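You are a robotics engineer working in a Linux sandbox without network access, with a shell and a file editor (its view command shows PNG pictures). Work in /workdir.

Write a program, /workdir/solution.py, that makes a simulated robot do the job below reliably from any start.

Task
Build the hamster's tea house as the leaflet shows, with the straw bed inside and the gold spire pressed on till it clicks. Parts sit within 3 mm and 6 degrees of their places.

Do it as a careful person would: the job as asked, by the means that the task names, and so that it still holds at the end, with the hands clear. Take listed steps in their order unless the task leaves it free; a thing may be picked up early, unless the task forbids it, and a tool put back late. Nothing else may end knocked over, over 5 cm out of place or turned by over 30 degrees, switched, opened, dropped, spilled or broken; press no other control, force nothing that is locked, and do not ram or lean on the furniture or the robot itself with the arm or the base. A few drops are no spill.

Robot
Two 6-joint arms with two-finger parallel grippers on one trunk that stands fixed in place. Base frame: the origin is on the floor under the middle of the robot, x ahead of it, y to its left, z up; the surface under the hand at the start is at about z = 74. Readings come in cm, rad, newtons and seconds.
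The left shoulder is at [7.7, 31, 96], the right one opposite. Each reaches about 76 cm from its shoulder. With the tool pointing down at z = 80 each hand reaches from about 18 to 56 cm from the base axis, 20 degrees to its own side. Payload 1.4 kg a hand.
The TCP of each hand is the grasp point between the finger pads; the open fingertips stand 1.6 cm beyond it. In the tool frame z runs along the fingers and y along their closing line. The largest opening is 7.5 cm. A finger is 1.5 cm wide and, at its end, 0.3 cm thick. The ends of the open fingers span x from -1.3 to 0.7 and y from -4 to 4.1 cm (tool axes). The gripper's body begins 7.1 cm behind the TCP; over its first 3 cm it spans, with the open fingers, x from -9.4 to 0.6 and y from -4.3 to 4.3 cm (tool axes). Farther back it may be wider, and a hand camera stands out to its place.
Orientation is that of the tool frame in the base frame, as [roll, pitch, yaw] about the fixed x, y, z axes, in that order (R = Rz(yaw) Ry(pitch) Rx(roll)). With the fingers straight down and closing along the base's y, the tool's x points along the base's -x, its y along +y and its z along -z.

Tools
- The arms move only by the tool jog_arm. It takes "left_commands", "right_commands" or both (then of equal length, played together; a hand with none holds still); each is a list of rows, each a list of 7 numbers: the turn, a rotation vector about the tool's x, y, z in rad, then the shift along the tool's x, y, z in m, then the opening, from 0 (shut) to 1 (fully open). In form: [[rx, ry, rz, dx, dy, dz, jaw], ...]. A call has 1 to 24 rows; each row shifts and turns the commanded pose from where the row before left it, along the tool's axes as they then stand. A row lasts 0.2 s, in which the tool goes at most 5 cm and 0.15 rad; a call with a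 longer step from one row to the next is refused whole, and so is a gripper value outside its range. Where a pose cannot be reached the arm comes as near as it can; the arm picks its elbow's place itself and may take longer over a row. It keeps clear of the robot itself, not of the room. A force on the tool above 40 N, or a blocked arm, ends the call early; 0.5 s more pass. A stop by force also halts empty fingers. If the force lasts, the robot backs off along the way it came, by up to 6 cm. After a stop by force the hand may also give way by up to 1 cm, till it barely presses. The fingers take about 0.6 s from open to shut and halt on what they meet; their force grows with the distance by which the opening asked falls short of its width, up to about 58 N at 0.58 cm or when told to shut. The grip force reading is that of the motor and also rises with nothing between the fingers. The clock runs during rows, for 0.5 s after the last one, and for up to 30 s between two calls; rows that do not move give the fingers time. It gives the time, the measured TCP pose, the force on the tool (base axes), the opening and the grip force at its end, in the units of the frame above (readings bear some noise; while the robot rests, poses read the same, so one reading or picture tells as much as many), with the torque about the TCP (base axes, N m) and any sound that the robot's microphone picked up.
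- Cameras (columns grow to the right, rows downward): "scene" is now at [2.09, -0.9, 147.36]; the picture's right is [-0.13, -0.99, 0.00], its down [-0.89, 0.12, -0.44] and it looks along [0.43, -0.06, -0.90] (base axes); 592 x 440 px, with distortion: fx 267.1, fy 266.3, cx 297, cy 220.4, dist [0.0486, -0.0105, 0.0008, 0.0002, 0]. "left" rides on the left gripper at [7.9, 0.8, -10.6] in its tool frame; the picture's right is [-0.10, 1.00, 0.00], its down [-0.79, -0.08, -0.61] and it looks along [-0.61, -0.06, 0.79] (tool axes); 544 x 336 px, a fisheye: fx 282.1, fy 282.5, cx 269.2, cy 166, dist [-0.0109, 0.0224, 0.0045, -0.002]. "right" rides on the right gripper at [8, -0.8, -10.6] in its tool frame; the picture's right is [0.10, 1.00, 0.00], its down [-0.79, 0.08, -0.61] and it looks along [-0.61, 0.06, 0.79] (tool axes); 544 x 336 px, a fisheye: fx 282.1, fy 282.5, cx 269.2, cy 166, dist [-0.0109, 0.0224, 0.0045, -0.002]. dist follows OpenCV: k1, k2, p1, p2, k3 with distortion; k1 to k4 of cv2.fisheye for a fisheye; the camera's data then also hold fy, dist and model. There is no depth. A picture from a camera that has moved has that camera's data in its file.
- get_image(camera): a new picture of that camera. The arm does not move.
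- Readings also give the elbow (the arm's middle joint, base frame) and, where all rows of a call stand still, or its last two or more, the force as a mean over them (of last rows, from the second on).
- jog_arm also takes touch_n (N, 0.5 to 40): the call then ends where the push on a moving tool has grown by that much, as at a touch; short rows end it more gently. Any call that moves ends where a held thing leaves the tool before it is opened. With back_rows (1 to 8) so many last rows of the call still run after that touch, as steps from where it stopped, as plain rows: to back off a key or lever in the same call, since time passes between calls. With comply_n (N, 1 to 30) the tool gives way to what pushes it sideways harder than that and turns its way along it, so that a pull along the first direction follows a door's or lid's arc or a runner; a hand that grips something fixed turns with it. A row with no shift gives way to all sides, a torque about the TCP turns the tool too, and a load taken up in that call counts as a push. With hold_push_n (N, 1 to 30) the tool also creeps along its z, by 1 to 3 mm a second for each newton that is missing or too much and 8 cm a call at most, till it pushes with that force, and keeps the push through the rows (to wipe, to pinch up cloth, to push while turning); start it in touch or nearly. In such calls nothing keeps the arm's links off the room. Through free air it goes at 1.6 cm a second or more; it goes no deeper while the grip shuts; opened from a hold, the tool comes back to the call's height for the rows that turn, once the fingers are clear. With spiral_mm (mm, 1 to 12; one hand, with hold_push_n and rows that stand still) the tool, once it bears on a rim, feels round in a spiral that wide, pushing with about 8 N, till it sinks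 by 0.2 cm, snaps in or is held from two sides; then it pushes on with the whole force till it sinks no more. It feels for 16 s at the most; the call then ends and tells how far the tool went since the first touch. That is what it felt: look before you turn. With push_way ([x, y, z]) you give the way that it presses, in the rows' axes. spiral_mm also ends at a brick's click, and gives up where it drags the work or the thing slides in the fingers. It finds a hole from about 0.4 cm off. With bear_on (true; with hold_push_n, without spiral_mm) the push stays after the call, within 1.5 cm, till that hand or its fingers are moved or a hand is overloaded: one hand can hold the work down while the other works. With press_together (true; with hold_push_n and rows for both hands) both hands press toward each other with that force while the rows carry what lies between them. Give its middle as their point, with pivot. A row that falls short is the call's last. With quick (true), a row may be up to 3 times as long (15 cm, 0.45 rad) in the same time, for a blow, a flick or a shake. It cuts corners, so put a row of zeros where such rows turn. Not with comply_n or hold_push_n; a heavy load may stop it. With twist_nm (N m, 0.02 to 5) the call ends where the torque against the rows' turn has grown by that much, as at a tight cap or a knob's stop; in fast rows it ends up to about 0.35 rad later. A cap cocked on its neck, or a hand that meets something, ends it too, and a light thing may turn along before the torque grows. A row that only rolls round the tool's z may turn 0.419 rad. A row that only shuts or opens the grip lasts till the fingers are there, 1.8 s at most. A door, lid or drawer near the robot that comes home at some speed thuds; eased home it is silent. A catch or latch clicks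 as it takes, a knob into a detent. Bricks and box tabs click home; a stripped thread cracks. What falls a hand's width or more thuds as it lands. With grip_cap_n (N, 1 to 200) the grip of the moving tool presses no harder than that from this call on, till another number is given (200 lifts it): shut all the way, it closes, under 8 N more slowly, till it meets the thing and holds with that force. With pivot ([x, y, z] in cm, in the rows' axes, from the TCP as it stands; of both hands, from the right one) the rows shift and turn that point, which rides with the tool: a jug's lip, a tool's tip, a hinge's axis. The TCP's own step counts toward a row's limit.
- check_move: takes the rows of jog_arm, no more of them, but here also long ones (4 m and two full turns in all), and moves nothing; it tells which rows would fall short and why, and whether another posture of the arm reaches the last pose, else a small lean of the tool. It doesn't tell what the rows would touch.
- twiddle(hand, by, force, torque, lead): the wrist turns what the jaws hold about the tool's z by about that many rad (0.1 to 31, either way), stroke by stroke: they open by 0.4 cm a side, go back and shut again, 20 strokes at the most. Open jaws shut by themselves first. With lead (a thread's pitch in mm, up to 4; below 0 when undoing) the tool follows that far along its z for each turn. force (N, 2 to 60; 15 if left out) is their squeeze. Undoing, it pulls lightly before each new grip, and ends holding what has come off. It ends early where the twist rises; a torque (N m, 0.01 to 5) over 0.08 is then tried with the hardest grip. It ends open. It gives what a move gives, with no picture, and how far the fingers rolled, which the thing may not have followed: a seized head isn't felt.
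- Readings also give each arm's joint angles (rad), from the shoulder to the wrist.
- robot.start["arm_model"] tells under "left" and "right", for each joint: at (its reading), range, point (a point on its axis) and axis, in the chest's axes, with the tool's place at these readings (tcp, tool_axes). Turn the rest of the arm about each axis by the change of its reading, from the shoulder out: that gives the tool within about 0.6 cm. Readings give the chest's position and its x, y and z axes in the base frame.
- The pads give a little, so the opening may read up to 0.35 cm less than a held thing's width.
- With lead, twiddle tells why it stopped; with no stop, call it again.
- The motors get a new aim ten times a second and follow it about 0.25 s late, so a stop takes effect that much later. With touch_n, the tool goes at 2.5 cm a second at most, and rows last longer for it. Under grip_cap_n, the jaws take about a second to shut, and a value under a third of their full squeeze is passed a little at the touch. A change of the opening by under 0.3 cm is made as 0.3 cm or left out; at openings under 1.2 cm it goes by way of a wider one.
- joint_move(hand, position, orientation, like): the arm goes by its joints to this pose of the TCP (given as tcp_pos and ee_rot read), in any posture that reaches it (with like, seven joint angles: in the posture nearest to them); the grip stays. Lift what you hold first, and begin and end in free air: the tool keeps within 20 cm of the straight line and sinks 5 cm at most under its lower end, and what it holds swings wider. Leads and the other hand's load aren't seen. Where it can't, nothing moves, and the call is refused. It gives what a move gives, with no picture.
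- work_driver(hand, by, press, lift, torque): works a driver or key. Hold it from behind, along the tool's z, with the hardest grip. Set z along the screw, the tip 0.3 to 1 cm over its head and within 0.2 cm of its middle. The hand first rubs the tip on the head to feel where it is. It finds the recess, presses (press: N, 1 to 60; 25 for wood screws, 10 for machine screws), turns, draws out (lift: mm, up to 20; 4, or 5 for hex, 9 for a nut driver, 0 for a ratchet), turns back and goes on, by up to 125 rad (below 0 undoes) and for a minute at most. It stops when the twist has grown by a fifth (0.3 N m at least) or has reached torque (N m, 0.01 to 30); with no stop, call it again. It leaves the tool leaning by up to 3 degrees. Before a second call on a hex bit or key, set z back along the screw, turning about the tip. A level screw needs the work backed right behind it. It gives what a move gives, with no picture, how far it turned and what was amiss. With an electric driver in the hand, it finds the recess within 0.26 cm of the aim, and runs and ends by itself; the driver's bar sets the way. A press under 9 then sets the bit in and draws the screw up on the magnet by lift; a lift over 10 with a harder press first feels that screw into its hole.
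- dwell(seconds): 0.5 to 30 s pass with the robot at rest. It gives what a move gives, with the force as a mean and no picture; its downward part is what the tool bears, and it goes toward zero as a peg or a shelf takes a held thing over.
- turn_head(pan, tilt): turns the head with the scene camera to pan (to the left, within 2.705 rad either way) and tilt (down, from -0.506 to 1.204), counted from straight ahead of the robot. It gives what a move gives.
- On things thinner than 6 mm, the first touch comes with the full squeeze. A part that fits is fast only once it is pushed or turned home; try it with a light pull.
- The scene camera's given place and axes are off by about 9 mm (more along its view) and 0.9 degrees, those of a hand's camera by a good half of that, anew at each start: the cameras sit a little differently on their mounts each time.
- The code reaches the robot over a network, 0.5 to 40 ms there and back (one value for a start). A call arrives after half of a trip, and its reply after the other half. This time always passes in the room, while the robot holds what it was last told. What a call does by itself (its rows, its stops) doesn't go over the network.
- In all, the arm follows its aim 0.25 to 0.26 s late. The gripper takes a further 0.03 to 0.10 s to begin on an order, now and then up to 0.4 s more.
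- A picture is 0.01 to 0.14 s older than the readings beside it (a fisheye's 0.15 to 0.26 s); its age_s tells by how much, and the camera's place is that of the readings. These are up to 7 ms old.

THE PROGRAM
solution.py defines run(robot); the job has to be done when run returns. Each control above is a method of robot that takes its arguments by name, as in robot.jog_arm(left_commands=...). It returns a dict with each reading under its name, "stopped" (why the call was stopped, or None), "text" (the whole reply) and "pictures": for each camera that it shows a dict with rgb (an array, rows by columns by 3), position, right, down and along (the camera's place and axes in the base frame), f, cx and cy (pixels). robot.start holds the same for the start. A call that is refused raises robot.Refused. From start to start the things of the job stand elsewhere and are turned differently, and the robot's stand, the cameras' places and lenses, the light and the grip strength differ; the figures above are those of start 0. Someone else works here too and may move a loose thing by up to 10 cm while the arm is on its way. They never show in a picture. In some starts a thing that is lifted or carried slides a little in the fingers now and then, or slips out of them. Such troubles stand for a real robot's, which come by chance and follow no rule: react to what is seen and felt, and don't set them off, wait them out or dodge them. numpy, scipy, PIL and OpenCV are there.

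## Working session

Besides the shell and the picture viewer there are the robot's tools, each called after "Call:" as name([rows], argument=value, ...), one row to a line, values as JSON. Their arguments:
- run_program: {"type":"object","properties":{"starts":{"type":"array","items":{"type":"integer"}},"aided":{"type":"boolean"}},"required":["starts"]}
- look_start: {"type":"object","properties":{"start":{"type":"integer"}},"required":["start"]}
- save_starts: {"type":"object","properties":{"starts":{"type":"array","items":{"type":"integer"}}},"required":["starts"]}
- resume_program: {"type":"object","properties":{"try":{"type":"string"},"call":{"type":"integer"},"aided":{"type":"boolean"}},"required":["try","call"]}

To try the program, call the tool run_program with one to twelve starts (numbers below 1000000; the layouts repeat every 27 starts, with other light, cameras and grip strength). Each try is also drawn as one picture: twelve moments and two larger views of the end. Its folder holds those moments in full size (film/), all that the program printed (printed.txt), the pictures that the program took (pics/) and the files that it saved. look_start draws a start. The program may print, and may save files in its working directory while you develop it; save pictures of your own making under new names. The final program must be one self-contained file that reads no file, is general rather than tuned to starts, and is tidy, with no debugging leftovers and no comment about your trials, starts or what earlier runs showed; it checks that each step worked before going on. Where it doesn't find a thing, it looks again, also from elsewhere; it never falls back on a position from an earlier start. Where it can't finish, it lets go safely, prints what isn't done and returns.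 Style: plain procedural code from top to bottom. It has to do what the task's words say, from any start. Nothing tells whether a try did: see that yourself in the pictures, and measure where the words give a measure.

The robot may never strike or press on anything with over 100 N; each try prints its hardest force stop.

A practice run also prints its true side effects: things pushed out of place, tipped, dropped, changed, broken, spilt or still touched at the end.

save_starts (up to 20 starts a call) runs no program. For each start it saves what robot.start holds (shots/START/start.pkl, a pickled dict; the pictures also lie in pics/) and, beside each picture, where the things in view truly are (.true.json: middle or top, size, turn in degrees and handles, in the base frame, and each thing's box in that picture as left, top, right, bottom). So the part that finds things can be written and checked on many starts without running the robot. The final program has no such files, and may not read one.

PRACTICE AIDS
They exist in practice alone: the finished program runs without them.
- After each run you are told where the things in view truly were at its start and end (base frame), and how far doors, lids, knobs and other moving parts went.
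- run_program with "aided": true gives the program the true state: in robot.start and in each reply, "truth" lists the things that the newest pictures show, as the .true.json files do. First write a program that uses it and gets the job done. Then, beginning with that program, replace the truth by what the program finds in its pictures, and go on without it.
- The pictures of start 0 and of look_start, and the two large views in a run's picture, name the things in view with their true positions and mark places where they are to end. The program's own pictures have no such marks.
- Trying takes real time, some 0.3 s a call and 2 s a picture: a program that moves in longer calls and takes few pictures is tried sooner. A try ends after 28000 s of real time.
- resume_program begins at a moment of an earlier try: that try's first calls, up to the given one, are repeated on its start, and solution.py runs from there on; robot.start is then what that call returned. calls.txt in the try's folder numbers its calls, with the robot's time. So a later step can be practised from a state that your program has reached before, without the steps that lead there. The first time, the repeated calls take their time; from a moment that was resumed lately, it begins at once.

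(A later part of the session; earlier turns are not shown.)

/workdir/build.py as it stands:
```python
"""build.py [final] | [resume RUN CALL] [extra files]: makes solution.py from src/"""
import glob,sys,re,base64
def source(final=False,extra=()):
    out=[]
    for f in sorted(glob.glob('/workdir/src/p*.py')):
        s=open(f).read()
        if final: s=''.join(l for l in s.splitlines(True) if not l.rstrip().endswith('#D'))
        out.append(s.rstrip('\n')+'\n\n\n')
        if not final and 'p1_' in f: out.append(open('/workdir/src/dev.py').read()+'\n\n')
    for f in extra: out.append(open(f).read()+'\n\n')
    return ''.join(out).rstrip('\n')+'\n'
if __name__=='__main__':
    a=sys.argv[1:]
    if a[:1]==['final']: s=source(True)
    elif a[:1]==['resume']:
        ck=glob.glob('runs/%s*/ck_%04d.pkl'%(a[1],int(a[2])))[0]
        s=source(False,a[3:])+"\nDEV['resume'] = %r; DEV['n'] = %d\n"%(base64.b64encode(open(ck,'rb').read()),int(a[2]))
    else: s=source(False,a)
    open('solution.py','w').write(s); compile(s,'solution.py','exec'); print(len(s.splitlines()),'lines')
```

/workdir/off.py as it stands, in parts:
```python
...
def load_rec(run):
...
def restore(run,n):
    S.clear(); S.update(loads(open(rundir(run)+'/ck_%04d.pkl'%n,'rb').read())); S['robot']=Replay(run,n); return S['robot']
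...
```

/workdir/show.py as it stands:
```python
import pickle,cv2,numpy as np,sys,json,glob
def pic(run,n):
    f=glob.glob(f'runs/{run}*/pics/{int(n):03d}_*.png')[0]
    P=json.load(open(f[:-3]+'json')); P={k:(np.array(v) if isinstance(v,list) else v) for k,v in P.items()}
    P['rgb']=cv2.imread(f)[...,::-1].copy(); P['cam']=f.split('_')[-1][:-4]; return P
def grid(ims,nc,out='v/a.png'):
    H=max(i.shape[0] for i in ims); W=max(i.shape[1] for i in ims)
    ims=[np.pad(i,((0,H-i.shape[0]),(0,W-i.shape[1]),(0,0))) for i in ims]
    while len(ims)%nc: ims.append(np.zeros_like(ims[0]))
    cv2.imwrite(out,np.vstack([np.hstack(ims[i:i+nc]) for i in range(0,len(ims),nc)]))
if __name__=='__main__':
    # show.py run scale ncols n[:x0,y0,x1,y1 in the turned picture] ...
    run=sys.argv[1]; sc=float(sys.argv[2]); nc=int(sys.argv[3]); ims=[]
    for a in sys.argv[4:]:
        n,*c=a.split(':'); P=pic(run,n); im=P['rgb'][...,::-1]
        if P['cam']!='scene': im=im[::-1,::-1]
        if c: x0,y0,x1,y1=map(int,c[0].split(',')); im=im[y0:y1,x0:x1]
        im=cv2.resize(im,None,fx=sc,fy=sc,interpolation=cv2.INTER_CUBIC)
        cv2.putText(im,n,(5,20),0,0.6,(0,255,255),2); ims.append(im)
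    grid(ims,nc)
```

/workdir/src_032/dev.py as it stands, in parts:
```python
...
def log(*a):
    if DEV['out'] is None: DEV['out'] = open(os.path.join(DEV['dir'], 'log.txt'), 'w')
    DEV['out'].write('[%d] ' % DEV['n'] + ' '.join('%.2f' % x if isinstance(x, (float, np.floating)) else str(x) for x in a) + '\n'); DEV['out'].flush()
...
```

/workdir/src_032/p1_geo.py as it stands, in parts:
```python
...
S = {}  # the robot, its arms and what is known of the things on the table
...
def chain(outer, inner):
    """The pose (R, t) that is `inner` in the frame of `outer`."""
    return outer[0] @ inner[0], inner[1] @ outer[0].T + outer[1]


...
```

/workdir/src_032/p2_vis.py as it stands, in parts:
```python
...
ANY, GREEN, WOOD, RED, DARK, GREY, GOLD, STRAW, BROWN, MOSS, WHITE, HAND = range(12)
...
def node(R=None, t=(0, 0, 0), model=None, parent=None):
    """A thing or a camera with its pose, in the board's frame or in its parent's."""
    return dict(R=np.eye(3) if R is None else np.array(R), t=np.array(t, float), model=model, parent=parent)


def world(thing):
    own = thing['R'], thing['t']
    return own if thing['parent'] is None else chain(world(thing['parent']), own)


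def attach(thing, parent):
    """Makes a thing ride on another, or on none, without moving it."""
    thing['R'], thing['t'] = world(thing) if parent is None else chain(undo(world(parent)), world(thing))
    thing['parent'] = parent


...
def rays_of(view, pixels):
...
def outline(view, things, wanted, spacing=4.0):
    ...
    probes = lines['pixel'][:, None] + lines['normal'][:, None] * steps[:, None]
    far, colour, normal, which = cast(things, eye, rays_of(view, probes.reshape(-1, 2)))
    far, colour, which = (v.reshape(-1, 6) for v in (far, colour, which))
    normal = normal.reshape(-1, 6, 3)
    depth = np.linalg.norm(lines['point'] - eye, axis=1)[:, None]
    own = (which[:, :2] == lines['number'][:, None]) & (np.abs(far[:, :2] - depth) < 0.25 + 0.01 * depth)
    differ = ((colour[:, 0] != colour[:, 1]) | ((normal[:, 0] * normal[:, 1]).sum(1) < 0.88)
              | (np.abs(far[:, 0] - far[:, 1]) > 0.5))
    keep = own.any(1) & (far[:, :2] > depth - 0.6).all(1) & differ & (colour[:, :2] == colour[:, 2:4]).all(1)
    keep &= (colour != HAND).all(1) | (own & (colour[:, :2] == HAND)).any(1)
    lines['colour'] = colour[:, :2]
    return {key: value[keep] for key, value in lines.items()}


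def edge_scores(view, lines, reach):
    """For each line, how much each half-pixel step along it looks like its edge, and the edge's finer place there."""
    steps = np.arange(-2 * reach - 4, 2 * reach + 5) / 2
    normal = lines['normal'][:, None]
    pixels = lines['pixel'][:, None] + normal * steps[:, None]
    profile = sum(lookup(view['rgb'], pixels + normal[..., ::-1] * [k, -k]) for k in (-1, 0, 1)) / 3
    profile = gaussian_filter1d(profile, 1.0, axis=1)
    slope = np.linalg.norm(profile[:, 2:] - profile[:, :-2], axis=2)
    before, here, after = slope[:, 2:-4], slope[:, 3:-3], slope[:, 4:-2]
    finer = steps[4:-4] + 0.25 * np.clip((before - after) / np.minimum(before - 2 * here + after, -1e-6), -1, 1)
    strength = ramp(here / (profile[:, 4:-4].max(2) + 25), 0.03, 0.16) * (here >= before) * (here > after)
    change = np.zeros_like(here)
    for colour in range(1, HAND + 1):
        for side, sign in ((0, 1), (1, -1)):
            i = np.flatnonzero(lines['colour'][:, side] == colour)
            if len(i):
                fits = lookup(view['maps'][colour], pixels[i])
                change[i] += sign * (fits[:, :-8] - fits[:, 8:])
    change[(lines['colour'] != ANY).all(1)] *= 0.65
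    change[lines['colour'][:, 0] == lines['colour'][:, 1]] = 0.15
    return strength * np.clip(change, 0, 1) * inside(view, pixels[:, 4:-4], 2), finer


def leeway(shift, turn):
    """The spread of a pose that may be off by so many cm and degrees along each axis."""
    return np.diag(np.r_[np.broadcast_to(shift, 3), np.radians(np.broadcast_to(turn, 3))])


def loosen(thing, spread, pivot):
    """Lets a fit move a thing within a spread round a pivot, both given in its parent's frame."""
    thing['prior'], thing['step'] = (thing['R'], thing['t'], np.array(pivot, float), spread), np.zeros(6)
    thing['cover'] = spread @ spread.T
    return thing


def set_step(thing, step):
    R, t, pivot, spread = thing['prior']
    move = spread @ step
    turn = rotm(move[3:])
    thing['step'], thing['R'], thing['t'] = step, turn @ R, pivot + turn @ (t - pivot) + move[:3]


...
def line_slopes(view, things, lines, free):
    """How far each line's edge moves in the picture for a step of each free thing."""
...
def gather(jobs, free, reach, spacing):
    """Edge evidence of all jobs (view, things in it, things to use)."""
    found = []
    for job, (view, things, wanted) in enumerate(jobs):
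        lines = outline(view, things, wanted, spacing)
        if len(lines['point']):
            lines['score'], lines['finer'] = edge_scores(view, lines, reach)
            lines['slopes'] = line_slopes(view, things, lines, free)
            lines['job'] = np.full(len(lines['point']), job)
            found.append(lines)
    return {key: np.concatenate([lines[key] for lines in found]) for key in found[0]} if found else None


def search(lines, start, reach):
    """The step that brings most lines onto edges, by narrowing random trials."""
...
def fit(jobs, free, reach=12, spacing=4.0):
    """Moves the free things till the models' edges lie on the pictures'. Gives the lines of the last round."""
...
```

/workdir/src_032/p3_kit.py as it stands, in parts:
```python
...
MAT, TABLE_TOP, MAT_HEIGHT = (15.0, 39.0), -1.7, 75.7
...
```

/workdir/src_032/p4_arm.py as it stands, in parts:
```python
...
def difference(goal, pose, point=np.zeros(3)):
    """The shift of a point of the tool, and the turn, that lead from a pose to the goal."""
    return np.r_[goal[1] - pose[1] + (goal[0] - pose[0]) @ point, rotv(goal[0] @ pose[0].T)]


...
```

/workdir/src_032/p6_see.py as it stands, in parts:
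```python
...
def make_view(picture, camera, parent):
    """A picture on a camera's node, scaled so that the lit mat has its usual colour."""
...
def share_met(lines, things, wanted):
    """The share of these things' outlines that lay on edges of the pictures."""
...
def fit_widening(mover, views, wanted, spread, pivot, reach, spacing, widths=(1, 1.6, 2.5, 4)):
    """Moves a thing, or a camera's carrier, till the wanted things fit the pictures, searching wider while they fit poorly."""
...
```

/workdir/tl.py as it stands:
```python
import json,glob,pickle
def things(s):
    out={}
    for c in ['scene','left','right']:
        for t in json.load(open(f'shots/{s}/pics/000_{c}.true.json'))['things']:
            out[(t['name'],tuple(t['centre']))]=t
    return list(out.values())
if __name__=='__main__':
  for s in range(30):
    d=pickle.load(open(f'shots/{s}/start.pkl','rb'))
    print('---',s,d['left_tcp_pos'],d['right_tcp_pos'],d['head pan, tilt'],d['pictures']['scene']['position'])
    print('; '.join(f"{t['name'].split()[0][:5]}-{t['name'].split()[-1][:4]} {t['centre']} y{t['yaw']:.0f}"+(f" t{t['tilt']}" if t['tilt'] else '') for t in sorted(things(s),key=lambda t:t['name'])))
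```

```bash
cd /workdir; cat off.py pl.py ed.py; ls runs/032_start110 | head -20; ls runs/032_start110/pics | head; ls runs; df -h . | tail -1
```

```text
import sys,pickle,glob,json,time
import build
exec(compile(build.source(),'sol','exec'))
from show import grid
cv2.setNumThreads(1)
DEV['dir']='/workdir/v'; DEV['snaps']=False
class Start:
    class Refused(Exception): pass
    def __init__(s,n): s.start=pickle.load(open(f'shots/{n}/start.pkl','rb'))
from tl import things as truth_things
def floor_of(s):
    T=truth_things(s)
    for t in T:
        if 'floor' in t['name']: return t['centre'][:2]
    for t in T:
        if 'doorway' in t['name']: return [round(t['centre'][0]+.8,1),round(t['centre'][1]-21.5,1)]
    for t in T:
        if 'paper' in t['name']: return [round(t['centre'][0]-5.2,1),round(t['centre'][1]-30,1)]
    p=[t['centre'] for t in T if 'railing' in t['name']]
    return [round(max(c[0] for c in p)+2.5,1),round(p[0][1]+32.5,1)]
NAMES=dict(bed='straw',wide_roof='wide',storey='storey',top_roof='pointed',spire='spire')
def true_of(s,key):
    F=np.r_[floor_of(s),75.7]
    for t in truth_things(s):
        if NAMES[key] in t['name']: return np.array(t['centre'])-F,t['yaw'],t['tilt']
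class Diverged(Exception): pass
def rundir(run): return glob.glob(f'/workdir/runs/{run}*')[0]
def load_rec(run):
    d=rundir(run); rec=pickle.load(open(d+'/rec.pkl','rb'))
    files=sorted(glob.glob(d+'/pics/*.png'),key=lambda f:int(f.split('/')[-1].split('_')[0]))
    first=[f for f in files if f.split('/')[-1].startswith('000_')]; rest_=[f for f in files if f not in first]; k=0
    for n,name,kw,r in rec:
        if isinstance(r,dict):
            for c,p in r['pictures'].items():
                if name=='start': p['file']=([f for f in first if c in f.split('/')[-1]] or [None])[0]
                elif k<len(rest_):
                    while k<len(rest_)-1 and not (c in rest_[k].split('/')[-1] and np.allclose(json.load(open(rest_[k][:-3]+'json'))['position'],p['position'])): k+=1
                    p['file']=rest_[k]; k+=1
    return {n:(name,kw,r) for n,name,kw,r in rec}
def with_rgb(r):
    r=dict(r); r['pictures']={c:dict(p,rgb=cv2.imread(p['file'])[...,::-1].copy()) for c,p in r['pictures'].items() if p.get('file')}; return r
class Replay:
    class Refused(Exception): pass
    def __init__(s,run,n=0):
        s.rec=load_rec(run); s.start=with_rgb(s.rec[min(s.rec)][2]); DEV['n']=n
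    def __getattr__(s,name):
        def call(**k):
            DEV['n']+=1
            if DEV['n'] not in s.rec or s.rec[DEV['n']][0]!=name: raise Diverged(DEV['n'],name)
            r=s.rec[DEV['n']][2]
            if isinstance(r,str): raise s.Refused(r)
            return with_rgb(r)
        return call
def restore(run,n):
    S.clear(); S.update(loads(open(rundir(run)+'/ck_%04d.pkl'%n,'rb').read())); S['robot']=Replay(run,n); return S['robot']
def view_at(n):
    """the picture of call n on the present state's camera"""
    r=with_rgb(S['robot'].rec[n][2]); c,p=list(r['pictures'].items())[0]
    return make_view(p,c,S['scene'] if c=='scene' else S['arms'][c=='right']['eye'])
import types
def replay(run,n,stop,fn):
    """replays fn from checkpoint n; gives (views,lines) of the snap at call `stop`"""
    restore(run,n); got={}
    class Done(Exception): pass
    def sn(views,lines,label=''):
        if DEV['n']>=stop: got.update(views=views,lines=lines); raise Done
    g=globals(); old=g['snap']; g['snap']=sn
    try: fn()
    except Done: pass
    g['snap']=old
    return got['views'],got['lines']
def wire(im,view,things,sc,col=(0,255,255)):
    for th in things:
        R,t=world(th); m=th['model']
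        for a,b in m['points'][m['edges']]:
            p=(project(view,np.linspace(a,b,6)@R.T+t)+.5)*sc-.5
            if view['lens']['model']=='fisheye': p=np.array(im.shape[1::-1])-1-p
            cv2.polylines(im,[np.round(p*16).astype('i4')],False,col,1,cv2.LINE_AA,4)
    return im
def nextstep(): install(*steps()[S['next']])
def pts(make,g): return np.vstack([c for c,_ in make(g)])
def bundle(G,jobs,free,keys,reach=4,sig=.3,spacing=3):
    allth={id(t):t for j in jobs for t in j[1]}.values()
    L=gather(jobs,free,reach,spacing); cols=np.zeros((len(L['job']),len(keys))); cache={}
    for j,(v,things,wanted) in enumerate(jobs):
        for k,th in enumerate(things):
            m=(L['job']==j)&(L['number']==k)
            if not m.any() or 'make' not in th: continue
            if id(th['make']) not in cache:
                p0=pts(th['make'],G); cache[id(th['make'])]=[(pts(th['make'],{**G,key:G[key]+.01})-p0)/.01 for key in keys]
            e=th['model']['edges'][L['edge'][m]]; s=L['share'][m][:,None]; R=world(th)[0]
            for c,d in enumerate(cache[id(th['make'])]):
                if not d.any(): continue
                D=(d[e[:,0]]*(1-s)+d[e[:,1]]*s)@R.T
                cols[m,c]=((project(v,L['point'][m]+1e-3*D)-L['pixel'][m])*L['normal'][m]).sum(1)*1e3*sig
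    L['slopes']=np.hstack([L['slopes'],cols])
    start=np.concatenate([t['step'] for t in free]+[np.zeros(len(keys))])
    step,firm=settle(L,start,np.zeros_like(start),(reach/2,reach/3,reach/3,reach/4))
    for k,t in enumerate(free): set_step(t,(start+step)[6*k:6*k+6])
    sd=np.sqrt(np.diag(np.linalg.inv(firm)))[6*len(free):]*sig
    for c,key in enumerate(keys): G[key]+=step[6*len(free)+c]*sig
    remake(G,allth)
    print('met',L['met'][L['clear']].mean().round(3),'rms',L['miss'][L['met']].std().round(3),' '.join('%s=%.2f(%.2f)'%(k,G[k],e) for k,e in zip(keys,sd)))
    return L
def remake(G,things):
    sh={}
    for th in things:
        if 'make' in th:
            if id(th['make']) not in sh: sh[id(th['make'])]=shape(th['make'](G))
            th['model']=sh[id(th['make'])]
def collect(run,n,stop,fn=None):
    """replays from checkpoint n; gives frozen (n, views, things) of each look up to call `stop`"""
    restore(run,n); got=[]
    class Done(Exception): pass
    def sn(views,lines,label=''):
        th=[dict(node(*world(t),t['model']),kind=t.get('kind'),fixed=t.get('fixed'),held=t['parent'] is not None) for t in sights()]
        got.append((DEV['n'],[dict(node(*world(v)),lens=v['lens'],rgb=v['rgb'].astype('f2')) for v in views],th))
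        if DEV['n']>=stop: raise Done
    g=globals(); old=g['snap']; g['snap']=sn
    try: (fn or nextstep)()
    except (Done,Diverged,Trouble) as e: print(run,n,'ended',DEV['n'],type(e).__name__,e)
    g['snap']=old
    return got
def thaw(v):
    v['rgb']=v['rgb'].astype('f4'); v['maps']=colour_maps(v['rgb']); return v
import re,glob,collections
import numpy as np
D=collections.defaultdict(list); W=[]
for d in sorted(sum([glob.glob('runs/%s*'%r) for r in ('024','025','026','027','028','029','030','031')],[])):
    try: L=open(d+'/log.txt').read().splitlines()
    except: continue
    st=[];home=None;name=''
    for l in L:
        m=re.search(r'  part (\w+( roof)?) (\S+) ',l)
        if m: name=m[1]; home=float(m[3]); st=[]
        m=re.search(r'stuck at (\S+) (\S+) (\S+)',l)
        if m: st.append((float(m[1]),float(m[2])))
        m=re.search(r'^\[(\d+)\] placed (\S+) \[(.*)\]',l)
        if m:
            e=np.array(m[3].split(),float); D[name].append((home,np.linalg.norm(e[:3]),np.linalg.norm(e[3:]),d[5:],m[1]))
            if st: W.append((home,max(s for h,s in st if h>1.2),max(s for h,s in st),d[5:],m[1],e[2]))
for k,v in D.items():
    v.sort(); print(k,len(v),'share pct',np.percentile([x[0] for x in v],[0,2,10,50]).round(2),'miss',np.percentile([x[1] for x in v],[50,90,98,100]).round(2),'ang',np.percentile([x[2] for x in v],[50,90,98,100]).round(1)); print('    ',[(x[0],round(x[1],2),x[3],x[4]) for x in v[:5]])
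print(len(W),np.percentile([w[1] for w in W],[50,90,98,100]))
for w in sorted(W,key=lambda w:w[0]-w[2])[:14]: print(w)
def edit(name):
    import glob
    return E(glob.glob('/workdir/src/%s*.py'%name)[0])
class E:
    def __init__(s,p): s.p=p; s.s=open(p).read()
    def sub(s,a,b):
        assert s.s.count(a)==1,(s.s.count(a),a); s.s=s.s.replace(a,b); return s.save()
    def span(s,a,b,new):
        i=s.s.index(a); j=s.s.index(b,i+1) if b else len(s.s); s.s=s.s[:i]+new+s.s[j:]; return s.save()
    def func(s,name,new):
        import re
        m=re.search(r'^def %s\(.*?(?=^\S|\Z)'%name,s.s,re.S|re.M) if False else None
        i=s.s.index('def %s('%name); lines=s.s[i:].split('\n'); k=1
        while k<len(lines) and (lines[k]=='' or lines[k][0]==' '): k+=1
        s.s=s.s[:i]+(new.strip('\n')+'\n\n\n' if new else '')+'\n'.join(lines[k:]); return s.save()
    def save(s): open(s.p,'w').write(s.s); return s
calls.txt
ck_0044.pkl
ck_0110.pkl
ck_0181.pkl
ck_0225.pkl
ck_0288.pkl
ck_0344.pkl
ck_0406.pkl
ck_0463.pkl
ck_0532.pkl
ck_1371.pkl
film
film.png
log.txt
looks.pkl
o_0014_mount0.jpg
o_0014_mount1.jpg
o_0016_0.jpg
o_0021_mount0.jpg
o_0021_mount1.jpg
000_left.json
000_left.png
000_right.json
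000_right.png
000_scene.json
000_scene.png
011_scene.json
011_scene.png
012_scene.json
012_scene.png
002_start1
004_start1
005_start1
006_start0
007_start0
008_start0
009_start0
009_start1
009_start3
010_start0
011_start0
012_start0
013_start3
013_start5
014_start0
014_start1
014_start5
015_start0
015_start1
016_start0
016_start1
016_start3
016_start4
017_start27
017_start28
017_start29
017_start30
017_start32
017_start34
017_start35
017_start36
017_start38
017_start39
017_start40
017_start45
018_start56
018_start59
018_start61
018_start63
018_start66
018_start67
019_start67
020_start67
021_start67
022_start56
023_start60
023_start64
023_start73
024_start60
024_start73
025_start60
025_start73
025_start87
025_start91
026_start60
027_start60
027_start73
027_start87
027_start91
028_start100
028_start114
028_start118
028_start55
028_start58
028_start62
028_start65
028_start75
028_start78
028_start83
028_start90
028_start94
029_start14
029_start15
029_start16
029_start17
029_start20
029_start22
029_start23
029_start25
029_start26
029_start62
029_start78
029_start90
030_start118
030_start16
030_start22
030_start25
030_start26
030_start54
030_start55
030_start58
030_start62
030_start73
030_start78
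030_start87
031_start105
031_start108
031_start129
031_start141
031_start16
031_start20
031_start26
031_start54
031_start58
031_start73
031_start78
031_start87
032_start110
032_start111
032_start113
032_start115
032_start117
032_start119
032_start120
032_start121
032_start122
032_start126
032_start129
032_start78
/dev/vda        252G   10G   72G  13% /
```

```bash
cd /workdir; cat > hj.py <<'E'
# in-hand fits: shares and jumps per part
import re,glob,collections,sys
import numpy as np
D=collections.defaultdict(list); J=[]
for d in sorted(sum([glob.glob('runs/%s*'%r) for r in sys.argv[1:]],[])):
    try: L=open(d+'/log.txt').read().splitlines()
    except: continue
    held=False; step=''; k=0
    for l in L:
        m=re.search(r'===== (step \d+ .*?) robot',l)
        if m: step=m[1]
        if re.search(r'\] gap ',l): held=True; k=0
        if re.search(r'\] (placed|plan|find)',l): held=False
        m=re.search(r'^\[(\d+)\]   part (\w+( roof)?) (\S+) \[(.*?)\]',l)
        if m: last=(int(m[1]),m[2],float(m[4]),np.array(m[5].split(),float))
        if held and re.search(r'\] (line up|lowered)',l) and int(l[1:l.index(']')])==last[0] and last[2]>=0:
            D[step].append((last[2],np.linalg.norm(last[3][:3]),np.linalg.norm(last[3][3:]),d[5:],last[0],k)); k+=1; last=(0,'',-1,0)
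for k,v in sorted(D.items(),key=lambda kv:int(kv[0].split()[1]) if kv[0] else -1):
    print(k,len(v),'share',np.percentile([x[0] for x in v],[0,2,10,50]).round(2),'jump',np.percentile([x[1] for x in v if x[5]],[50,90,98,100]).round(2),'first',np.percentile([x[1] for x in v if not x[5]],[50,90,100]).round(2))
    print('     ',[(x[3],x[4],x[0],round(float(x[1]),2)) for x in sorted(v,key=lambda x:-x[1])[:7] if x[1]>0.25])
E
python3 hj.py 028 029 030 031 032
```

```text
step 0 bed 232 share [0.62 0.67 0.74 0.87] jump [0.01 0.05 0.16 0.24] first [0.09 0.31 0.45]
      [('028_start62', 108, 0.87, 0.45), ('029_start17', 61, 0.79, 0.41), ('029_start14', 65, 0.97, 0.4), ('028_start75', 61, 0.97, 0.34), ('030_start54', 51, 0.9, 0.33), ('028_start118', 190, 0.91, 0.33), ('028_start65', 59, 0.79, 0.31)]
step 1 post 309 share [0.4  0.43 0.47 0.55] jump [0.01 0.03 0.07 0.19] first [0.09 0.26 0.51]
      [('028_start94', 174, 0.47, 0.51), ('028_start75', 128, 0.53, 0.46), ('031_start16', 103, 0.44, 0.44), ('029_start16', 109, 0.45, 0.39), ('031_start141', 165, 0.46, 0.34), ('028_start118', 246, 0.48, 0.32), ('028_start100', 349, 0.53, 0.27)]
step 2 post 250 share [0.42 0.46 0.49 0.58] jump [0.01 0.03 0.04 0.13] first [0.06 0.2  0.27]
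      [('029_start25', 172, 0.58, 0.27), ('028_start65', 177, 0.48, 0.26), ('028_start94', 235, 0.57, 0.25)]
step 3 post 252 share [0.44 0.46 0.49 0.54] jump [0.01 0.03 0.05 0.12] first [0.06 0.25 0.35]
      [('028_start83', 280, 0.55, 0.35), ('028_start118', 358, 0.59, 0.34), ('028_start75', 253, 0.5, 0.34), ('029_start26', 263, 0.6, 0.34), ('029_start15', 314, 0.54, 0.31), ('028_start114', 396, 0.61, 0.26), ('028_start100', 567, 0.54, 0.25)]
step 4 post 221 share [0.47 0.49 0.51 0.57] jump [0.01 0.03 0.04 0.17] first [0.06 0.19 1.05]
      [('029_start22', 338, 0.64, 1.05), ('029_start62', 313, 0.54, 0.32), ('029_start78', 302, 0.69, 0.32), ('028_start65', 291, 0.63, 0.26), ('029_start17', 302, 0.53, 0.26)]
step 5 wall 307 share [0.1  0.3  0.41 0.67] jump [0.01 0.04 0.1  0.28] first [0.1  0.25 0.49]
      [('031_start58', 314, 0.83, 0.49), ('029_start22', 396, 0.52, 0.35), ('029_start17', 370, 0.85, 0.33), ('030_start16', 308, 0.72, 0.31), ('029_start62', 388, 0.56, 0.28), ('028_start94', 434, 0.72, 0.26), ('028_start78', 369, 0.42, 0.26)]
step 6 wall 309 share [0.2  0.4  0.58 0.73] jump [0.01 0.02 0.03 0.1 ] first [0.09 0.3  0.73]
      [('029_start17', 460, 0.69, 0.73), ('028_start78', 427, 0.8, 0.62), ('029_start16', 414, 0.75, 0.46), ('028_start114', 574, 0.75, 0.37), ('029_start78', 424, 0.74, 0.33), ('029_start14', 499, 0.72, 0.31), ('028_start100', 770, 0.77, 0.3)]
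step 7 wall 318 share [0.33 0.6  0.68 0.79] jump [0.01 0.04 0.08 0.26] first [0.1  0.25 0.47]
      [('028_start62', 639, 0.83, 0.47), ('028_start94', 573, 0.84, 0.45), ('030_start16', 447, 0.63, 0.32), ('028_start90', 619, 0.8, 0.32), ('029_start23', 630, 0.76, 0.31), ('028_start100', 848, 0.73, 0.28), ('029_start17', 553, 0.66, 0.26)]
step 8 wall 442 share [0.21 0.3  0.45 0.72] jump [0.01 0.04 0.38 1.51] first [0.1  0.31 0.74]
      [('028_start83', 886, 0.63, 1.51), ('032_start110', 782, 0.5, 1.47), ('028_start83', 783, 0.62, 0.74), ('028_start83', 941, 0.63, 0.58), ('032_start110', 674, 0.62, 0.48), ('029_start15', 691, 0.89, 0.45), ('028_start83', 922, 0.6, 0.45)]
step 9 railing 273 share [0.59 0.68 0.75 0.86] jump [0.02 0.05 0.08 0.1 ] first [0.13 0.22 0.36]
      [('028_start90', 862, 0.89, 0.36), ('029_start20', 835, 0.85, 0.35), ('029_start14', 681, 0.82, 0.34), ('029_start17', 684, 0.89, 0.3), ('029_start90', 926, 0.84, 0.29)]
step 10 railing 534 share [0.43 0.6  0.73 0.85] jump [0.01 0.05 0.08 0.21] first [0.12 0.22 0.31]
      [('030_start58', 639, 0.81, 0.31), ('029_start17', 747, 0.92, 0.27)]
step 11 wide roof 234 share [0.63 0.66 0.72 0.78] jump [0.   0.01 0.03 0.13] first [0.05 0.33 0.82]
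      [('030_start55', 706, 0.8, 0.82), ('031_start108', 685, 0.83, 0.65), ('029_start25', 801, 0.8, 0.47), ('029_start23', 903, 0.67, 0.4), ('028_start94', 866, 0.71, 0.33), ('030_start22', 713, 0.79, 0.33), ('029_start20', 946, 0.75, 0.32)]
step 12 storey 209 share [0.68 0.84 0.86 0.89] jump [0.01 0.03 0.05 0.43] first [0.09 0.37 0.64]
      [('029_start14', 947, 0.84, 0.64), ('031_start54', 772, 0.92, 0.52), ('029_start23', 1049, 0.92, 0.48), ('029_start25', 872, 0.94, 0.44), ('028_start58', 840, 0.95, 0.43), ('030_start16', 1095, 0.89, 0.43), ('029_start16', 838, 0.85, 0.37)]
step 13 pointed roof 205 share [0.4  0.45 0.53 0.62] jump [0.01 0.02 0.05 0.12] first [0.1  0.25 0.38]
      [('029_start23', 1114, 0.61, 0.38), ('028_start100', 1320, 0.59, 0.3), ('028_start62', 1110, 0.71, 0.3), ('029_start15', 1102, 0.59, 0.28), ('028_start118', 1103, 0.6, 0.26), ('032_start120', 919, 0.61, 0.26)]
step 14 spire 318 share [0.   0.31 0.46 0.73] jump [0.01 0.05 0.24 0.57] first [0.07 0.16 0.4 ]
      [('032_start111', 1685, 0.37, 0.57), ('028_start62', 1304, 0.5, 0.4), ('030_start16', 1312, 0.87, 0.35), ('029_start25', 1501, 0.62, 0.34), ('028_start75', 1162, 0.8, 0.33), ('030_start78', 1243, 0.19, 0.32), ('029_start20', 1231, 0.69, 0.3)]
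```

```bash
cd /workdir; cat > hb.py <<'E'
# collects held-wall looks -> HB.pkl
from off import *
import re
out=[]
for d in sorted(sum([glob.glob('runs/%s*'%r) for r in sys.argv[1:]],[])):
    run=d[5:]
    try: looks=pickle.load(open(d+'/looks.pkl','rb')); rec=load_rec(run+'') 
    except Exception as e: print(run,e); continue
    first={}
    for n,cams,things,gain in looks:
        held=[k for k,t in enumerate(things) if t[0]=='wall' and t[3]]
        if len(held)!=1 or len(cams)!=2: continue
        pics=[list(rec[m][2]['pictures'].items())[0] for m in (n-1,n)]
        out.append(dict(run=run,n=n,cams=cams,things=things,gain=gain,held=held[0],pics=pics))
    print(run,len(out))
pickle.dump(out,open('HB.pkl','wb'))
E
sed -i 's|def rundir(run): return glob.glob(f./workdir/runs/{run}\*.)\[0\]|def rundir(run): return sorted(glob.glob(f"/workdir/runs/{run}*"),key=len)[0]|' off.py; grep -n "def rundir" off.py; time python3 hb.py 028_start83 028_start78 029 031 032 | tail -3
```

```text
27:def rundir(run): return sorted(glob.glob(f"/workdir/runs/{run}*"),key=len)[0]
032_start126 865
032_start129 889
032_start78 906
real	0m4.451s
user	0m2.505s
sys	0m0.126s
```

```bash
cd /workdir; cat > hb2.py <<'E'
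# benchmark of held-wall fits: hb2.py variant [stride]
import sys,pickle,build
var=sys.argv[1]
src=build.source()
def sub(a,b):
    global src
    assert src.count(a)==1,a; src=src.replace(a,b)
if 'a' in var:
    sub("    keep = own.any(1) &","    colour[:, :2] = np.where(colour[:, :2] == BROWN, colour[:, 2:4], colour[:, :2])\n    keep = own.any(1) &")
if 'b' in var:
    sub("    return strength * np.clip(change, 0, 1)","    change[((lines['colour'] == WOOD) | (lines['colour'] == ANY)).all(1)] = np.maximum(change[((lines['colour'] == WOOD) | (lines['colour'] == ANY)).all(1)], 0.22)\n    return strength * np.clip(change, 0, 1)")
if 'c' in var:
    sub("            lines['slopes'] = line_slopes(","""            eye=world(view)[1]
            rays=rays_of(view, lines['pixel'][:,None]+lines['normal'][:,None]*(np.arange(-2*reach-3,2*reach+4)/2)[:,None])
            on=(np.abs(eye[:2]-rays[...,:2]*eye[2]/rays[...,2:])<MAT).all(2)&(rays[...,2]<0)
            lines['score']=lines['score']*(on[:,6:]==on[:,:-6])
            lines['slopes'] = line_slopes(""")
build.source=lambda *a: src
from off import *
H=pickle.load(open('HB.pkl','rb'))
restore('032_start110',532); base=sights(); kinds=[t.get('kind') for t in base]
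rng=np.random.default_rng(1); res=[]
sel=[h for k,h in enumerate(H) if k%int(sys.argv[2])==0 and h['run'] not in ('032_start110','028_start83')] if sys.argv[2].isdigit() else [h for h in H if h['run']==sys.argv[2]]
prev={}
for h in sel:
    things=[node(R,t,b['model']) for (_,R,t,_),b in zip(h['things'],base)]
    sights=lambda: things
    k=(len(things)-10)+5*(h['pics'][0][0]=='right')
    tool=node(things[k]['R'],(things[k]['t']+things[k+1]['t'])/2)
    part=things[h['held']]; attach(part,tool); ref=part['R'],part['t']
    if not sys.argv[2].isdigit():
        key=(h['held'],round(ref[0][1,0]),round(ref[0][0,1],0),round(ref[0][0,2]*2)); ref=prev.setdefault(key,ref)
    S['gain']=dict(h['gain'])
    views=[]
    for (c,p),cam in zip(h['pics'],h['cams']):
        v=make_view(dict(p,rgb=cv2.imread(p['file'])[...,::-1].copy()),c,None); v['R'],v['t']=cam; views.append(v)
    spread=leeway((0.2,0.04,0.2),(0.8,4,0.8)); row=[h['run'],h['n'],h['held']]
    d=rng.standard_normal(6)
    for scale,off in ((0.4,0*d),(1,1.5*d)):
        part['R'],part['t']=ref; set_step(loosen(part,spread,Z),off)
        fit_widening(part,views,[part],scale*spread,Z,4+8*scale,3,(1,2.5))
        lines=fit([(v,things,[part]) for v in views],[part],4,3.5)
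        e=difference(chain(world(tool),ref),world(part))
        row+= [share_met(lines,things,[part]),np.linalg.norm(e[:3]),np.linalg.norm(e[:2]),np.degrees(np.linalg.norm(e[3:])),int(lines['met'].sum())]
    res.append(row)
    if not sys.argv[2].isdigit(): print(row[1],np.round(row[3:],2))
pickle.dump(res,open('v/hb_%s.pkl'%var,'wb'))
for k in sorted({r[2] for r in res}):
    A=np.array([r[3:] for r in res if r[2]==k])
    print(var,k,len(A),'share',np.percentile(A[:,0],[0,10,50]).round(2),'met',np.median(A[:,4]),'still',np.percentile(A[:,1],[50,90,100]).round(2),'perturbed',np.percentile(A[:,6],[50,75,90,100]).round(2),'bad',(A[:,6]>0.2).mean().round(2))
E
(python3 hb2.py o 032_start110 | tail -32 > v/o.txt &  python3 hb2.py a 032_start110 | tail -32 > v/a.txt; wait); paste v/o.txt v/a.txt | cut -c1-200
```

```text
Traceback (most recent call last):
  File "/workdir/hb2.py", line 41, in <module>
    fit_widening(part,views,[part],scale*spread,Z,4+8*scale,3,(1,2.5))
    ~~~~~~~~~~~~^^^^^^^^^^^^^^^^^^^^^^^^^^^^^^^^^^^^^^^^^^^^^^^^^^^^^^
  File "sol", line 1387, in fit_widening
  File "sol", line 495, in fit
  File "sol", line 444, in gather
  File "sol", line 359, in outline
ValueError: not enough values to unpack (expected 5, got 0)
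Traceback (most recent call last):
  File "/workdir/hb2.py", line 41, in <module>
    fit_widening(part,views,[part],scale*spread,Z,4+8*scale,3,(1,2.5))
    ~~~~~~~~~~~~^^^^^^^^^^^^^^^^^^^^^^^^^^^^^^^^^^^^^^^^^^^^^^^^^^^^^^
  File "sol", line 1388, in fit_widening
  File "sol", line 496, in fit
  File "sol", line 445, in gather
  File "sol", line 359, in outline
ValueError: not enough values to unpack (expected 5, got 0)
```

```bash
cd /workdir; sed -i "s/    sights=lambda: things/    fit_widening.__globals__['sights']=lambda: things/" hb2.py; (python3 hb2.py o 032_start110 | tail -28 > v/o.txt &  python3 hb2.py a 032_start110 | tail -28 > v/a.txt; wait); paste v/o.txt v/a.txt | cut -c1-200
```

```text
553 [ 0.6   0.    0.    0.05 65.    0.6   0.03  0.03  0.2  65.  ]	553 [ 0.62  0.03  0.02  0.24 78.    0.61  0.05  0.04  0.29 76.  ]
561 [ 0.67  0.02  0.01  0.08 65.    0.63  0.13  0.13  0.97 64.  ]	561 [ 0.58  0.02  0.01  0.1  66.    0.58  0.13  0.13  0.96 67.  ]
581 [ 0.68  0.02  0.01  0.18 65.    0.65  0.2   0.06  0.77 62.  ]	581 [ 0.6   0.02  0.01  0.17 67.    0.58  0.21  0.05  0.73 63.  ]
586 [ 0.64  0.03  0.01  0.15 69.    0.64  0.03  0.03  0.45 68.  ]	586 [ 0.61  0.05  0.01  0.09 77.    0.64  0.04  0.01  0.37 79.  ]
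590 [ 0.57  0.02  0.01  0.18 48.    0.57  0.1   0.04  0.57 53.  ]	590 [ 0.48  0.02  0.01  0.16 49.    0.44  0.31  0.03  0.68 47.  ]
601 [ 0.72  0.03  0.01  0.18 70.    0.72  0.15  0.06  0.69 70.  ]	601 [ 0.64  0.03  0.01  0.2  70.    0.63  0.34  0.19  1.9  71.  ]
631 [ 0.48  0.01  0.    0.09 39.    0.51  0.23  0.22  3.13 41.  ]	631 [ 0.57  0.08  0.08  0.2  79.    0.51  0.21  0.18  0.75 76.  ]
646 [ 0.4   0.02  0.02  0.21 31.    0.53  1.13  0.41  2.41 40.  ]	646 [ 0.5   0.1   0.1   0.09 66.    0.53  0.28  0.28  2.92 72.  ]
651 [ 0.4   0.01  0.01  0.1  31.    0.58  1.17  0.24  2.44 47.  ]	651 [ 0.52  0.1   0.1   0.1  70.    0.52  0.22  0.13  1.2  76.  ]
659 [ 0.69  0.4   0.21  0.92 55.    0.6   0.49  0.23  0.3  51.  ]	659 [ 0.59  0.07  0.07  0.02 75.    0.58  0.2   0.2   1.36 75.  ]
664 [ 0.46  0.02  0.    0.13 36.    0.72  0.9   0.42  1.69 53.  ]	664 [ 0.63  0.13  0.13  0.54 85.    0.61  0.19  0.17  0.46 85.  ]
674 [ 0.45  0.02  0.    0.2  39.    0.62  1.33  0.24  3.54 52.  ]	674 [ 0.55  0.09  0.09  0.12 77.    0.55  0.26  0.12  1.15 77.  ]
687 [ 0.55  0.04  0.03  0.57 53.    0.55  0.34  0.32  2.99 44.  ]	687 [ 0.6   0.06  0.05  0.07 84.    0.62  0.19  0.17  2.75 85.  ]
699 [ 0.49  0.07  0.05  0.29 50.    0.47  1.03  0.95  8.38 46.  ]	699 [ 0.58  0.05  0.03  0.38 80.    0.57  0.22  0.19  1.28 76.  ]
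732 [ 0.64  0.37  0.18  0.99 65.    0.6   0.34  0.07  1.11 58.  ]	732 [ 0.66  0.34  0.16  1.14 84.    0.64  0.36  0.14  1.09 79.  ]
737 [ 0.65  0.07  0.06  0.47 54.    0.67  0.16  0.12  0.9  57.  ]	737 [  0.67   0.05   0.01   0.57  96.     0.71   0.08   0.06   0.65 102.  ]
744 [ 0.59  0.07  0.05  0.28 49.    0.54  0.1   0.09  0.87 47.  ]	744 [ 0.65  0.06  0.04  0.37 92.    0.6   0.1   0.04  1.26 85.  ]
749 [ 0.54  0.1   0.09  0.96 51.    0.55  0.21  0.18  1.37 52.  ]	749 [ 0.6   0.04  0.03  0.71 83.    0.6   0.08  0.08  0.92 82.  ]
777 [ 0.63  0.07  0.02  0.17 50.    0.59  0.66  0.63  6.16 66.  ]	777 [ 0.69  0.09  0.05  0.11 77.    0.62  0.52  0.51  5.44 79.  ]
782 [ 0.62  0.12  0.1   0.8  51.    0.45  0.29  0.26  2.27 45.  ]	782 [ 0.65  0.06  0.01  0.77 93.    0.51  0.3   0.28  3.9  67.  ]
789 [ 0.63  0.08  0.07  0.64 52.    0.63  0.11  0.11  1.06 50.  ]	789 [ 0.7   0.04  0.02  0.61 99.    0.69  0.08  0.08  1.51 95.  ]
793 [ 0.67  0.09  0.08  0.73 60.    0.67  0.21  0.17  1.24 61.  ]	793 [  0.69   0.05   0.03   0.44  99.     0.74   0.17   0.11   1.01 111.  ]
803 [ 0.58  0.1   0.09  0.62 56.    0.6   0.2   0.16  0.95 59.  ]	803 [ 0.65  0.06  0.    0.76 91.    0.62  0.07  0.06  1.05 85.  ]
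825 [ 0.49  0.07  0.04  0.82 47.    0.58  0.75  0.37  1.65 59.  ]	825 [ 0.55  0.12  0.1   0.42 74.    0.57  0.26  0.02  0.97 78.  ]
o 7 24 share [0.4  0.45 0.6 ] met 51.5 still [0.05 0.11 0.4 ] perturbed [0.22 0.68 1.1  1.33] bad 0.62	a 7 24 share [0.48 0.53 0.61] met 78.5 still [0.06 0.11 0.34] perturbed [0.2  0.27 0.33 0.52] bad
o 8 5 share [0.61 0.63 0.75] met 73.0 still [0.03 0.07 0.08] perturbed [0.22 0.24 0.38 0.47] bad 0.6	a 8 5 share [0.74 0.76 0.79] met 125.0 still [0.16 0.19 0.19] perturbed [0.18 0.22 0.23 0.24] bad 0
o 9 5 share [0.   0.3  0.75] met 102.0 still [0.01 0.02 0.03] perturbed [0.05 0.05 0.41 0.65] bad 0.2	a 9 5 share [0.37 0.52 0.75] met 102.0 still [0.01 0.03 0.04] perturbed [0.05 0.05 0.19 0.28] bad 
o 10 4 share [0.65 0.67 0.73] met 107.5 still [0.01 0.02 0.02] perturbed [0.06 0.13 0.2  0.24] bad 0.25	a 10 4 share [0.49 0.56 0.73] met 109.0 still [0.02 0.38 0.54] perturbed [0.06 0.26 0.56 0.76] b
```

```bash
cd /workdir; python3 - <<'E'
s=open('hb2.py').read()
s=s.replace("    res.append(row)\n","""        if scale<1:
            R,t=world(part); seat=min([(1.5,5.4),(1.5,-5.4),(-2.7,0),(5.7,0)],key=lambda p:np.linalg.norm(t[:2]-p))
            ins=np.r_[t[:2]-seat,0]@R if np.linalg.norm(t[:2]-seat)<0.8 and t[2]<7 else np.full(3,np.nan)
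    res.append(row+list(np.abs(ins[:2])))
""").replace("'bad',(A[:,6]>0.2).mean().round(2))","'bad',(A[:,6]>0.3).mean().round(2),'in seat',np.nanpercentile(A[:,10],[50,90]).round(3),np.nanpercentile(A[:,11],[50,90]).round(3))")
open('hb2.py','w').write(s)
E
time (python3 hb2.py o 1 > v/o.txt &  python3 hb2.py a 1 > v/a.txt; wait); cat v/o.txt v/a.txt
```

```text
o 7 246 share [0.21 0.52 0.76] met 68.0 still [0.01 0.02 0.05] perturbed [0.12 0.27 0.45 1.44] bad 0.21 in seat [0.05 0.12] [0.07 0.18]
o 8 193 share [0.4  0.69 0.79] met 67.0 still [0.01 0.03 0.24] perturbed [0.21 0.39 0.56 1.07] bad 0.34 in seat [0.06 0.09] [0.05 0.15]
o 9 181 share [0.2  0.39 0.65] met 77.0 still [0.   0.02 0.12] perturbed [0.07 0.29 0.51 1.44] bad 0.25 in seat [0.04 0.09] [0.09 0.18]
o 10 192 share [0.2  0.58 0.73] met 97.0 still [0.   0.01 0.05] perturbed [0.05 0.14 0.53 1.51] bad 0.19 in seat [0.04 0.08] [0.08 0.18]
a 7 246 share [0.35 0.55 0.78] met 108.0 still [0.03 0.07 0.15] perturbed [0.1  0.19 0.34 1.09] bad 0.13 in seat [0.05 0.12] [0.06 0.15]
a 8 193 share [0.57 0.68 0.78] met 103.0 still [0.04 0.1  0.64] perturbed [0.11 0.2  0.32 0.69] bad 0.11 in seat [0.06 0.09] [0.06 0.16]
a 9 181 share [0.16 0.38 0.6 ] met 78.0 still [0.01 0.03 0.29] perturbed [0.06 0.25 0.51 1.44] bad 0.22 in seat [0.04 0.09] [0.09 0.21]
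a 10 192 share [0.12 0.5  0.73] met 98.5 still [0.   0.06 0.84] perturbed [0.04 0.12 0.66 1.67] bad 0.21 in seat [0.04 0.08] [0.12 0.48]
real	4m33.109s
user	8m59.116s
sys	0m0.985s
```

```bash
cd /workdir; time (python3 hb2.py ac 1 > v/o.txt &  python3 hb2.py abc 1 > v/a.txt; wait); cat v/o.txt v/a.txt
```

```text
ac 7 246 share [0.35 0.55 0.78] met 108.0 still [0.03 0.07 0.18] perturbed [0.1  0.19 0.34 1.1 ] bad 0.13 in seat [0.05 0.12] [0.06 0.16]
ac 8 193 share [0.57 0.67 0.78] met 102.0 still [0.04 0.1  0.64] perturbed [0.12 0.21 0.31 0.69] bad 0.1 in seat [0.06 0.09] [0.06 0.16]
ac 9 181 share [0.08 0.37 0.6 ] met 78.0 still [0.01 0.03 0.28] perturbed [0.06 0.24 0.48 1.56] bad 0.22 in seat [0.04 0.09] [0.09 0.21]
ac 10 192 share [0.12 0.5  0.73] met 99.0 still [0.   0.05 0.84] perturbed [0.04 0.1  0.65 1.68] bad 0.18 in seat [0.04 0.08] [0.12 0.48]
abc 7 246 share [0.41 0.65 0.83] met 118.0 still [0.03 0.07 0.15] perturbed [0.1  0.18 0.32 1.08] bad 0.11 in seat [0.05 0.12] [0.06 0.14]
abc 8 193 share [0.57 0.77 0.83] met 120.0 still [0.04 0.11 0.67] perturbed [0.12 0.2  0.31 1.01] bad 0.11 in seat [0.06 0.09] [0.06 0.18]
abc 9 181 share [0.08 0.42 0.73] met 85.0 still [0.01 0.04 0.13] perturbed [0.06 0.19 0.39 1.47] bad 0.15 in seat [0.04 0.09] [0.07 0.19]
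abc 10 192 share [0.37 0.7  0.87] met 122.0 still [0.   0.03 0.79] perturbed [0.04 0.09 0.55 1.57] bad 0.15 in seat [0.04 0.08] [0.09 0.18]
real	5m6.488s
user	10m5.570s
sys	0m1.379s
```

```bash
cd /workdir; python3 - <<'E'
import pickle,numpy as np
R={v:pickle.load(open(f'v/hb_{v}.pkl','rb')) for v in ('o','a','ac','abc')}
for i,r in enumerate(R['a']):
    if r[4]>0.17 or R['abc'][i][4]>0.17: print(r[:3],*[np.round([R[v][i][k] for k in (3,4,14)],2) for v in R])
E
```

```text
['028_start78', 491, 10] [0.5  0.02 0.05] [0.38 0.79 0.63] [0.38 0.79 0.63] [0.4  0.79 0.63]
['029_start15', 559, 10] [0.5  0.02 0.09] [0.57 0.37 0.21] [0.57 0.37 0.21] [0.68 0.02 0.12]
['029_start16', 448, 10] [0.5  0.01 0.01] [0.55 0.4  0.02] [0.55 0.4  0.02] [0.72 0.03 0.  ]
['029_start16', 480, 8] [0.54 0.01  nan] [0.74 0.6   nan] [0.74 0.6   nan] [0.85 0.6   nan]
['029_start16', 484, 8] [0.62 0.    nan] [0.73 0.61  nan] [0.74 0.6   nan] [0.64 0.14  nan]
['029_start16', 493, 8] [0.67 0.03  nan] [0.64 0.64  nan] [0.64 0.64  nan] [0.82 0.67  nan]
['029_start16', 509, 8] [0.76 0.03 0.07] [0.7  0.24 0.06] [0.7  0.24 0.06] [0.6  0.16 0.24]
['029_start17', 511, 10] [0.67 0.03 0.18] [0.54 0.53 0.09] [0.54 0.53 0.09] [0.78 0.04 0.17]
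['029_start17', 561, 8] [0.83 0.24  nan] [0.84 0.21  nan] [0.84 0.21  nan] [0.88 0.22  nan]
['029_start20', 576, 10] [0.2  0.01 0.16] [0.56 0.84 0.48] [0.56 0.84 0.48] [0.79 0.02 0.16]
['029_start22', 504, 10] [0.69 0.02 0.09] [0.64 0.47 0.13] [0.64 0.47 0.13] [0.84 0.03 0.13]
['029_start23', 600, 10] [0.61 0.   0.11] [0.4  0.47 0.43] [0.42 0.48 0.43] [0.73 0.02 0.13]
['029_start25', 496, 8] [0.62 0.02  nan] [0.75 0.2   nan] [0.75 0.2   nan] [0.88 0.2   nan]
['029_start25', 500, 8] [0.61 0.05  nan] [0.78 0.22  nan] [0.78 0.22  nan] [0.88 0.22  nan]
['029_start25', 505, 8] [0.78 0.05  nan] [0.72 0.28  nan] [0.62 0.29  nan] [0.77 0.29  nan]
['029_start25', 511, 8] [0.65 0.02  nan] [0.71 0.25  nan] [0.71 0.25  nan] [0.83 0.25  nan]
['029_start62', 410, 9] [0.68 0.01 0.17] [0.53 0.29 0.46] [0.52 0.28 0.44] [0.55 0.01 0.17]
['029_start78', 478, 10] [0.67 0.01 0.1 ] [0.5  0.71 0.48] [0.5  0.71 0.48] [0.89 0.02 0.11]
['029_start90', 631, 10] [0.46 0.01 0.13] [0.29 0.35 0.48] [0.24 0.01 0.14] [0.82 0.01 0.13]
['031_start16', 482, 10] [0.44 0.01 0.04] [0.59 0.41 0.12] [0.59 0.41 0.12] [0.74 0.02 0.05]
['031_start20', 598, 10] [0.33 0.01 0.29] [0.38 0.26 0.48] [0.38 0.26 0.49] [0.37 0.15 0.41]
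['031_start58', 415, 10] [0.72 0.01 0.06] [0.62 0.25 0.12] [0.62 0.26 0.13] [0.84 0.02 0.08]
['032_start113', 420, 10] [0.69 0.03 0.03] [0.75 0.4  0.11] [0.75 0.4  0.11] [0.81 0.05 0.03]
['032_start115', 392, 10] [0.64 0.01 0.09] [0.53 0.5  0.1 ] [0.53 0.5  0.1 ] [0.8  0.03 0.08]
['032_start117', 540, 10] [0.68 0.03 0.07] [0.66 0.43 0.41] [0.65 0.43 0.4 ] [0.81 0.02 0.06]
['032_start120', 499, 10] [0.62 0.   0.19] [0.51 0.76 0.39] [0.51 0.78 0.41] [0.89 0.01 0.19]
['032_start120', 529, 8] [0.66 0.01  nan] [0.69 0.19  nan] [0.69 0.19  nan] [0.82 0.19  nan]
['032_start126', 492, 10] [0.57 0.   0.21] [0.57 0.58 0.55] [0.51 0.58 0.56] [0.82 0.03 0.22]
```

```bash
cd /workdir; python3 - <<'E'
from off import *
ims=[]
for run,n in (('028_start78',491),('029_start16',480),('032_start120',499),('029_start25',500)):
    for j in (0,1):
        im=cv2.imread(f'runs/{run}/o_{n:04d}_{j}.jpg'); cv2.putText(im,f'{run} {n}',(5,20),0,0.7,(0,255,255),2); ims.append(cv2.resize(im[100:,150:950],None,fx=0.8,fy=0.8,interpolation=cv2.INTER_AREA))
grid(ims,2)
E
```

```text
(no output)
```

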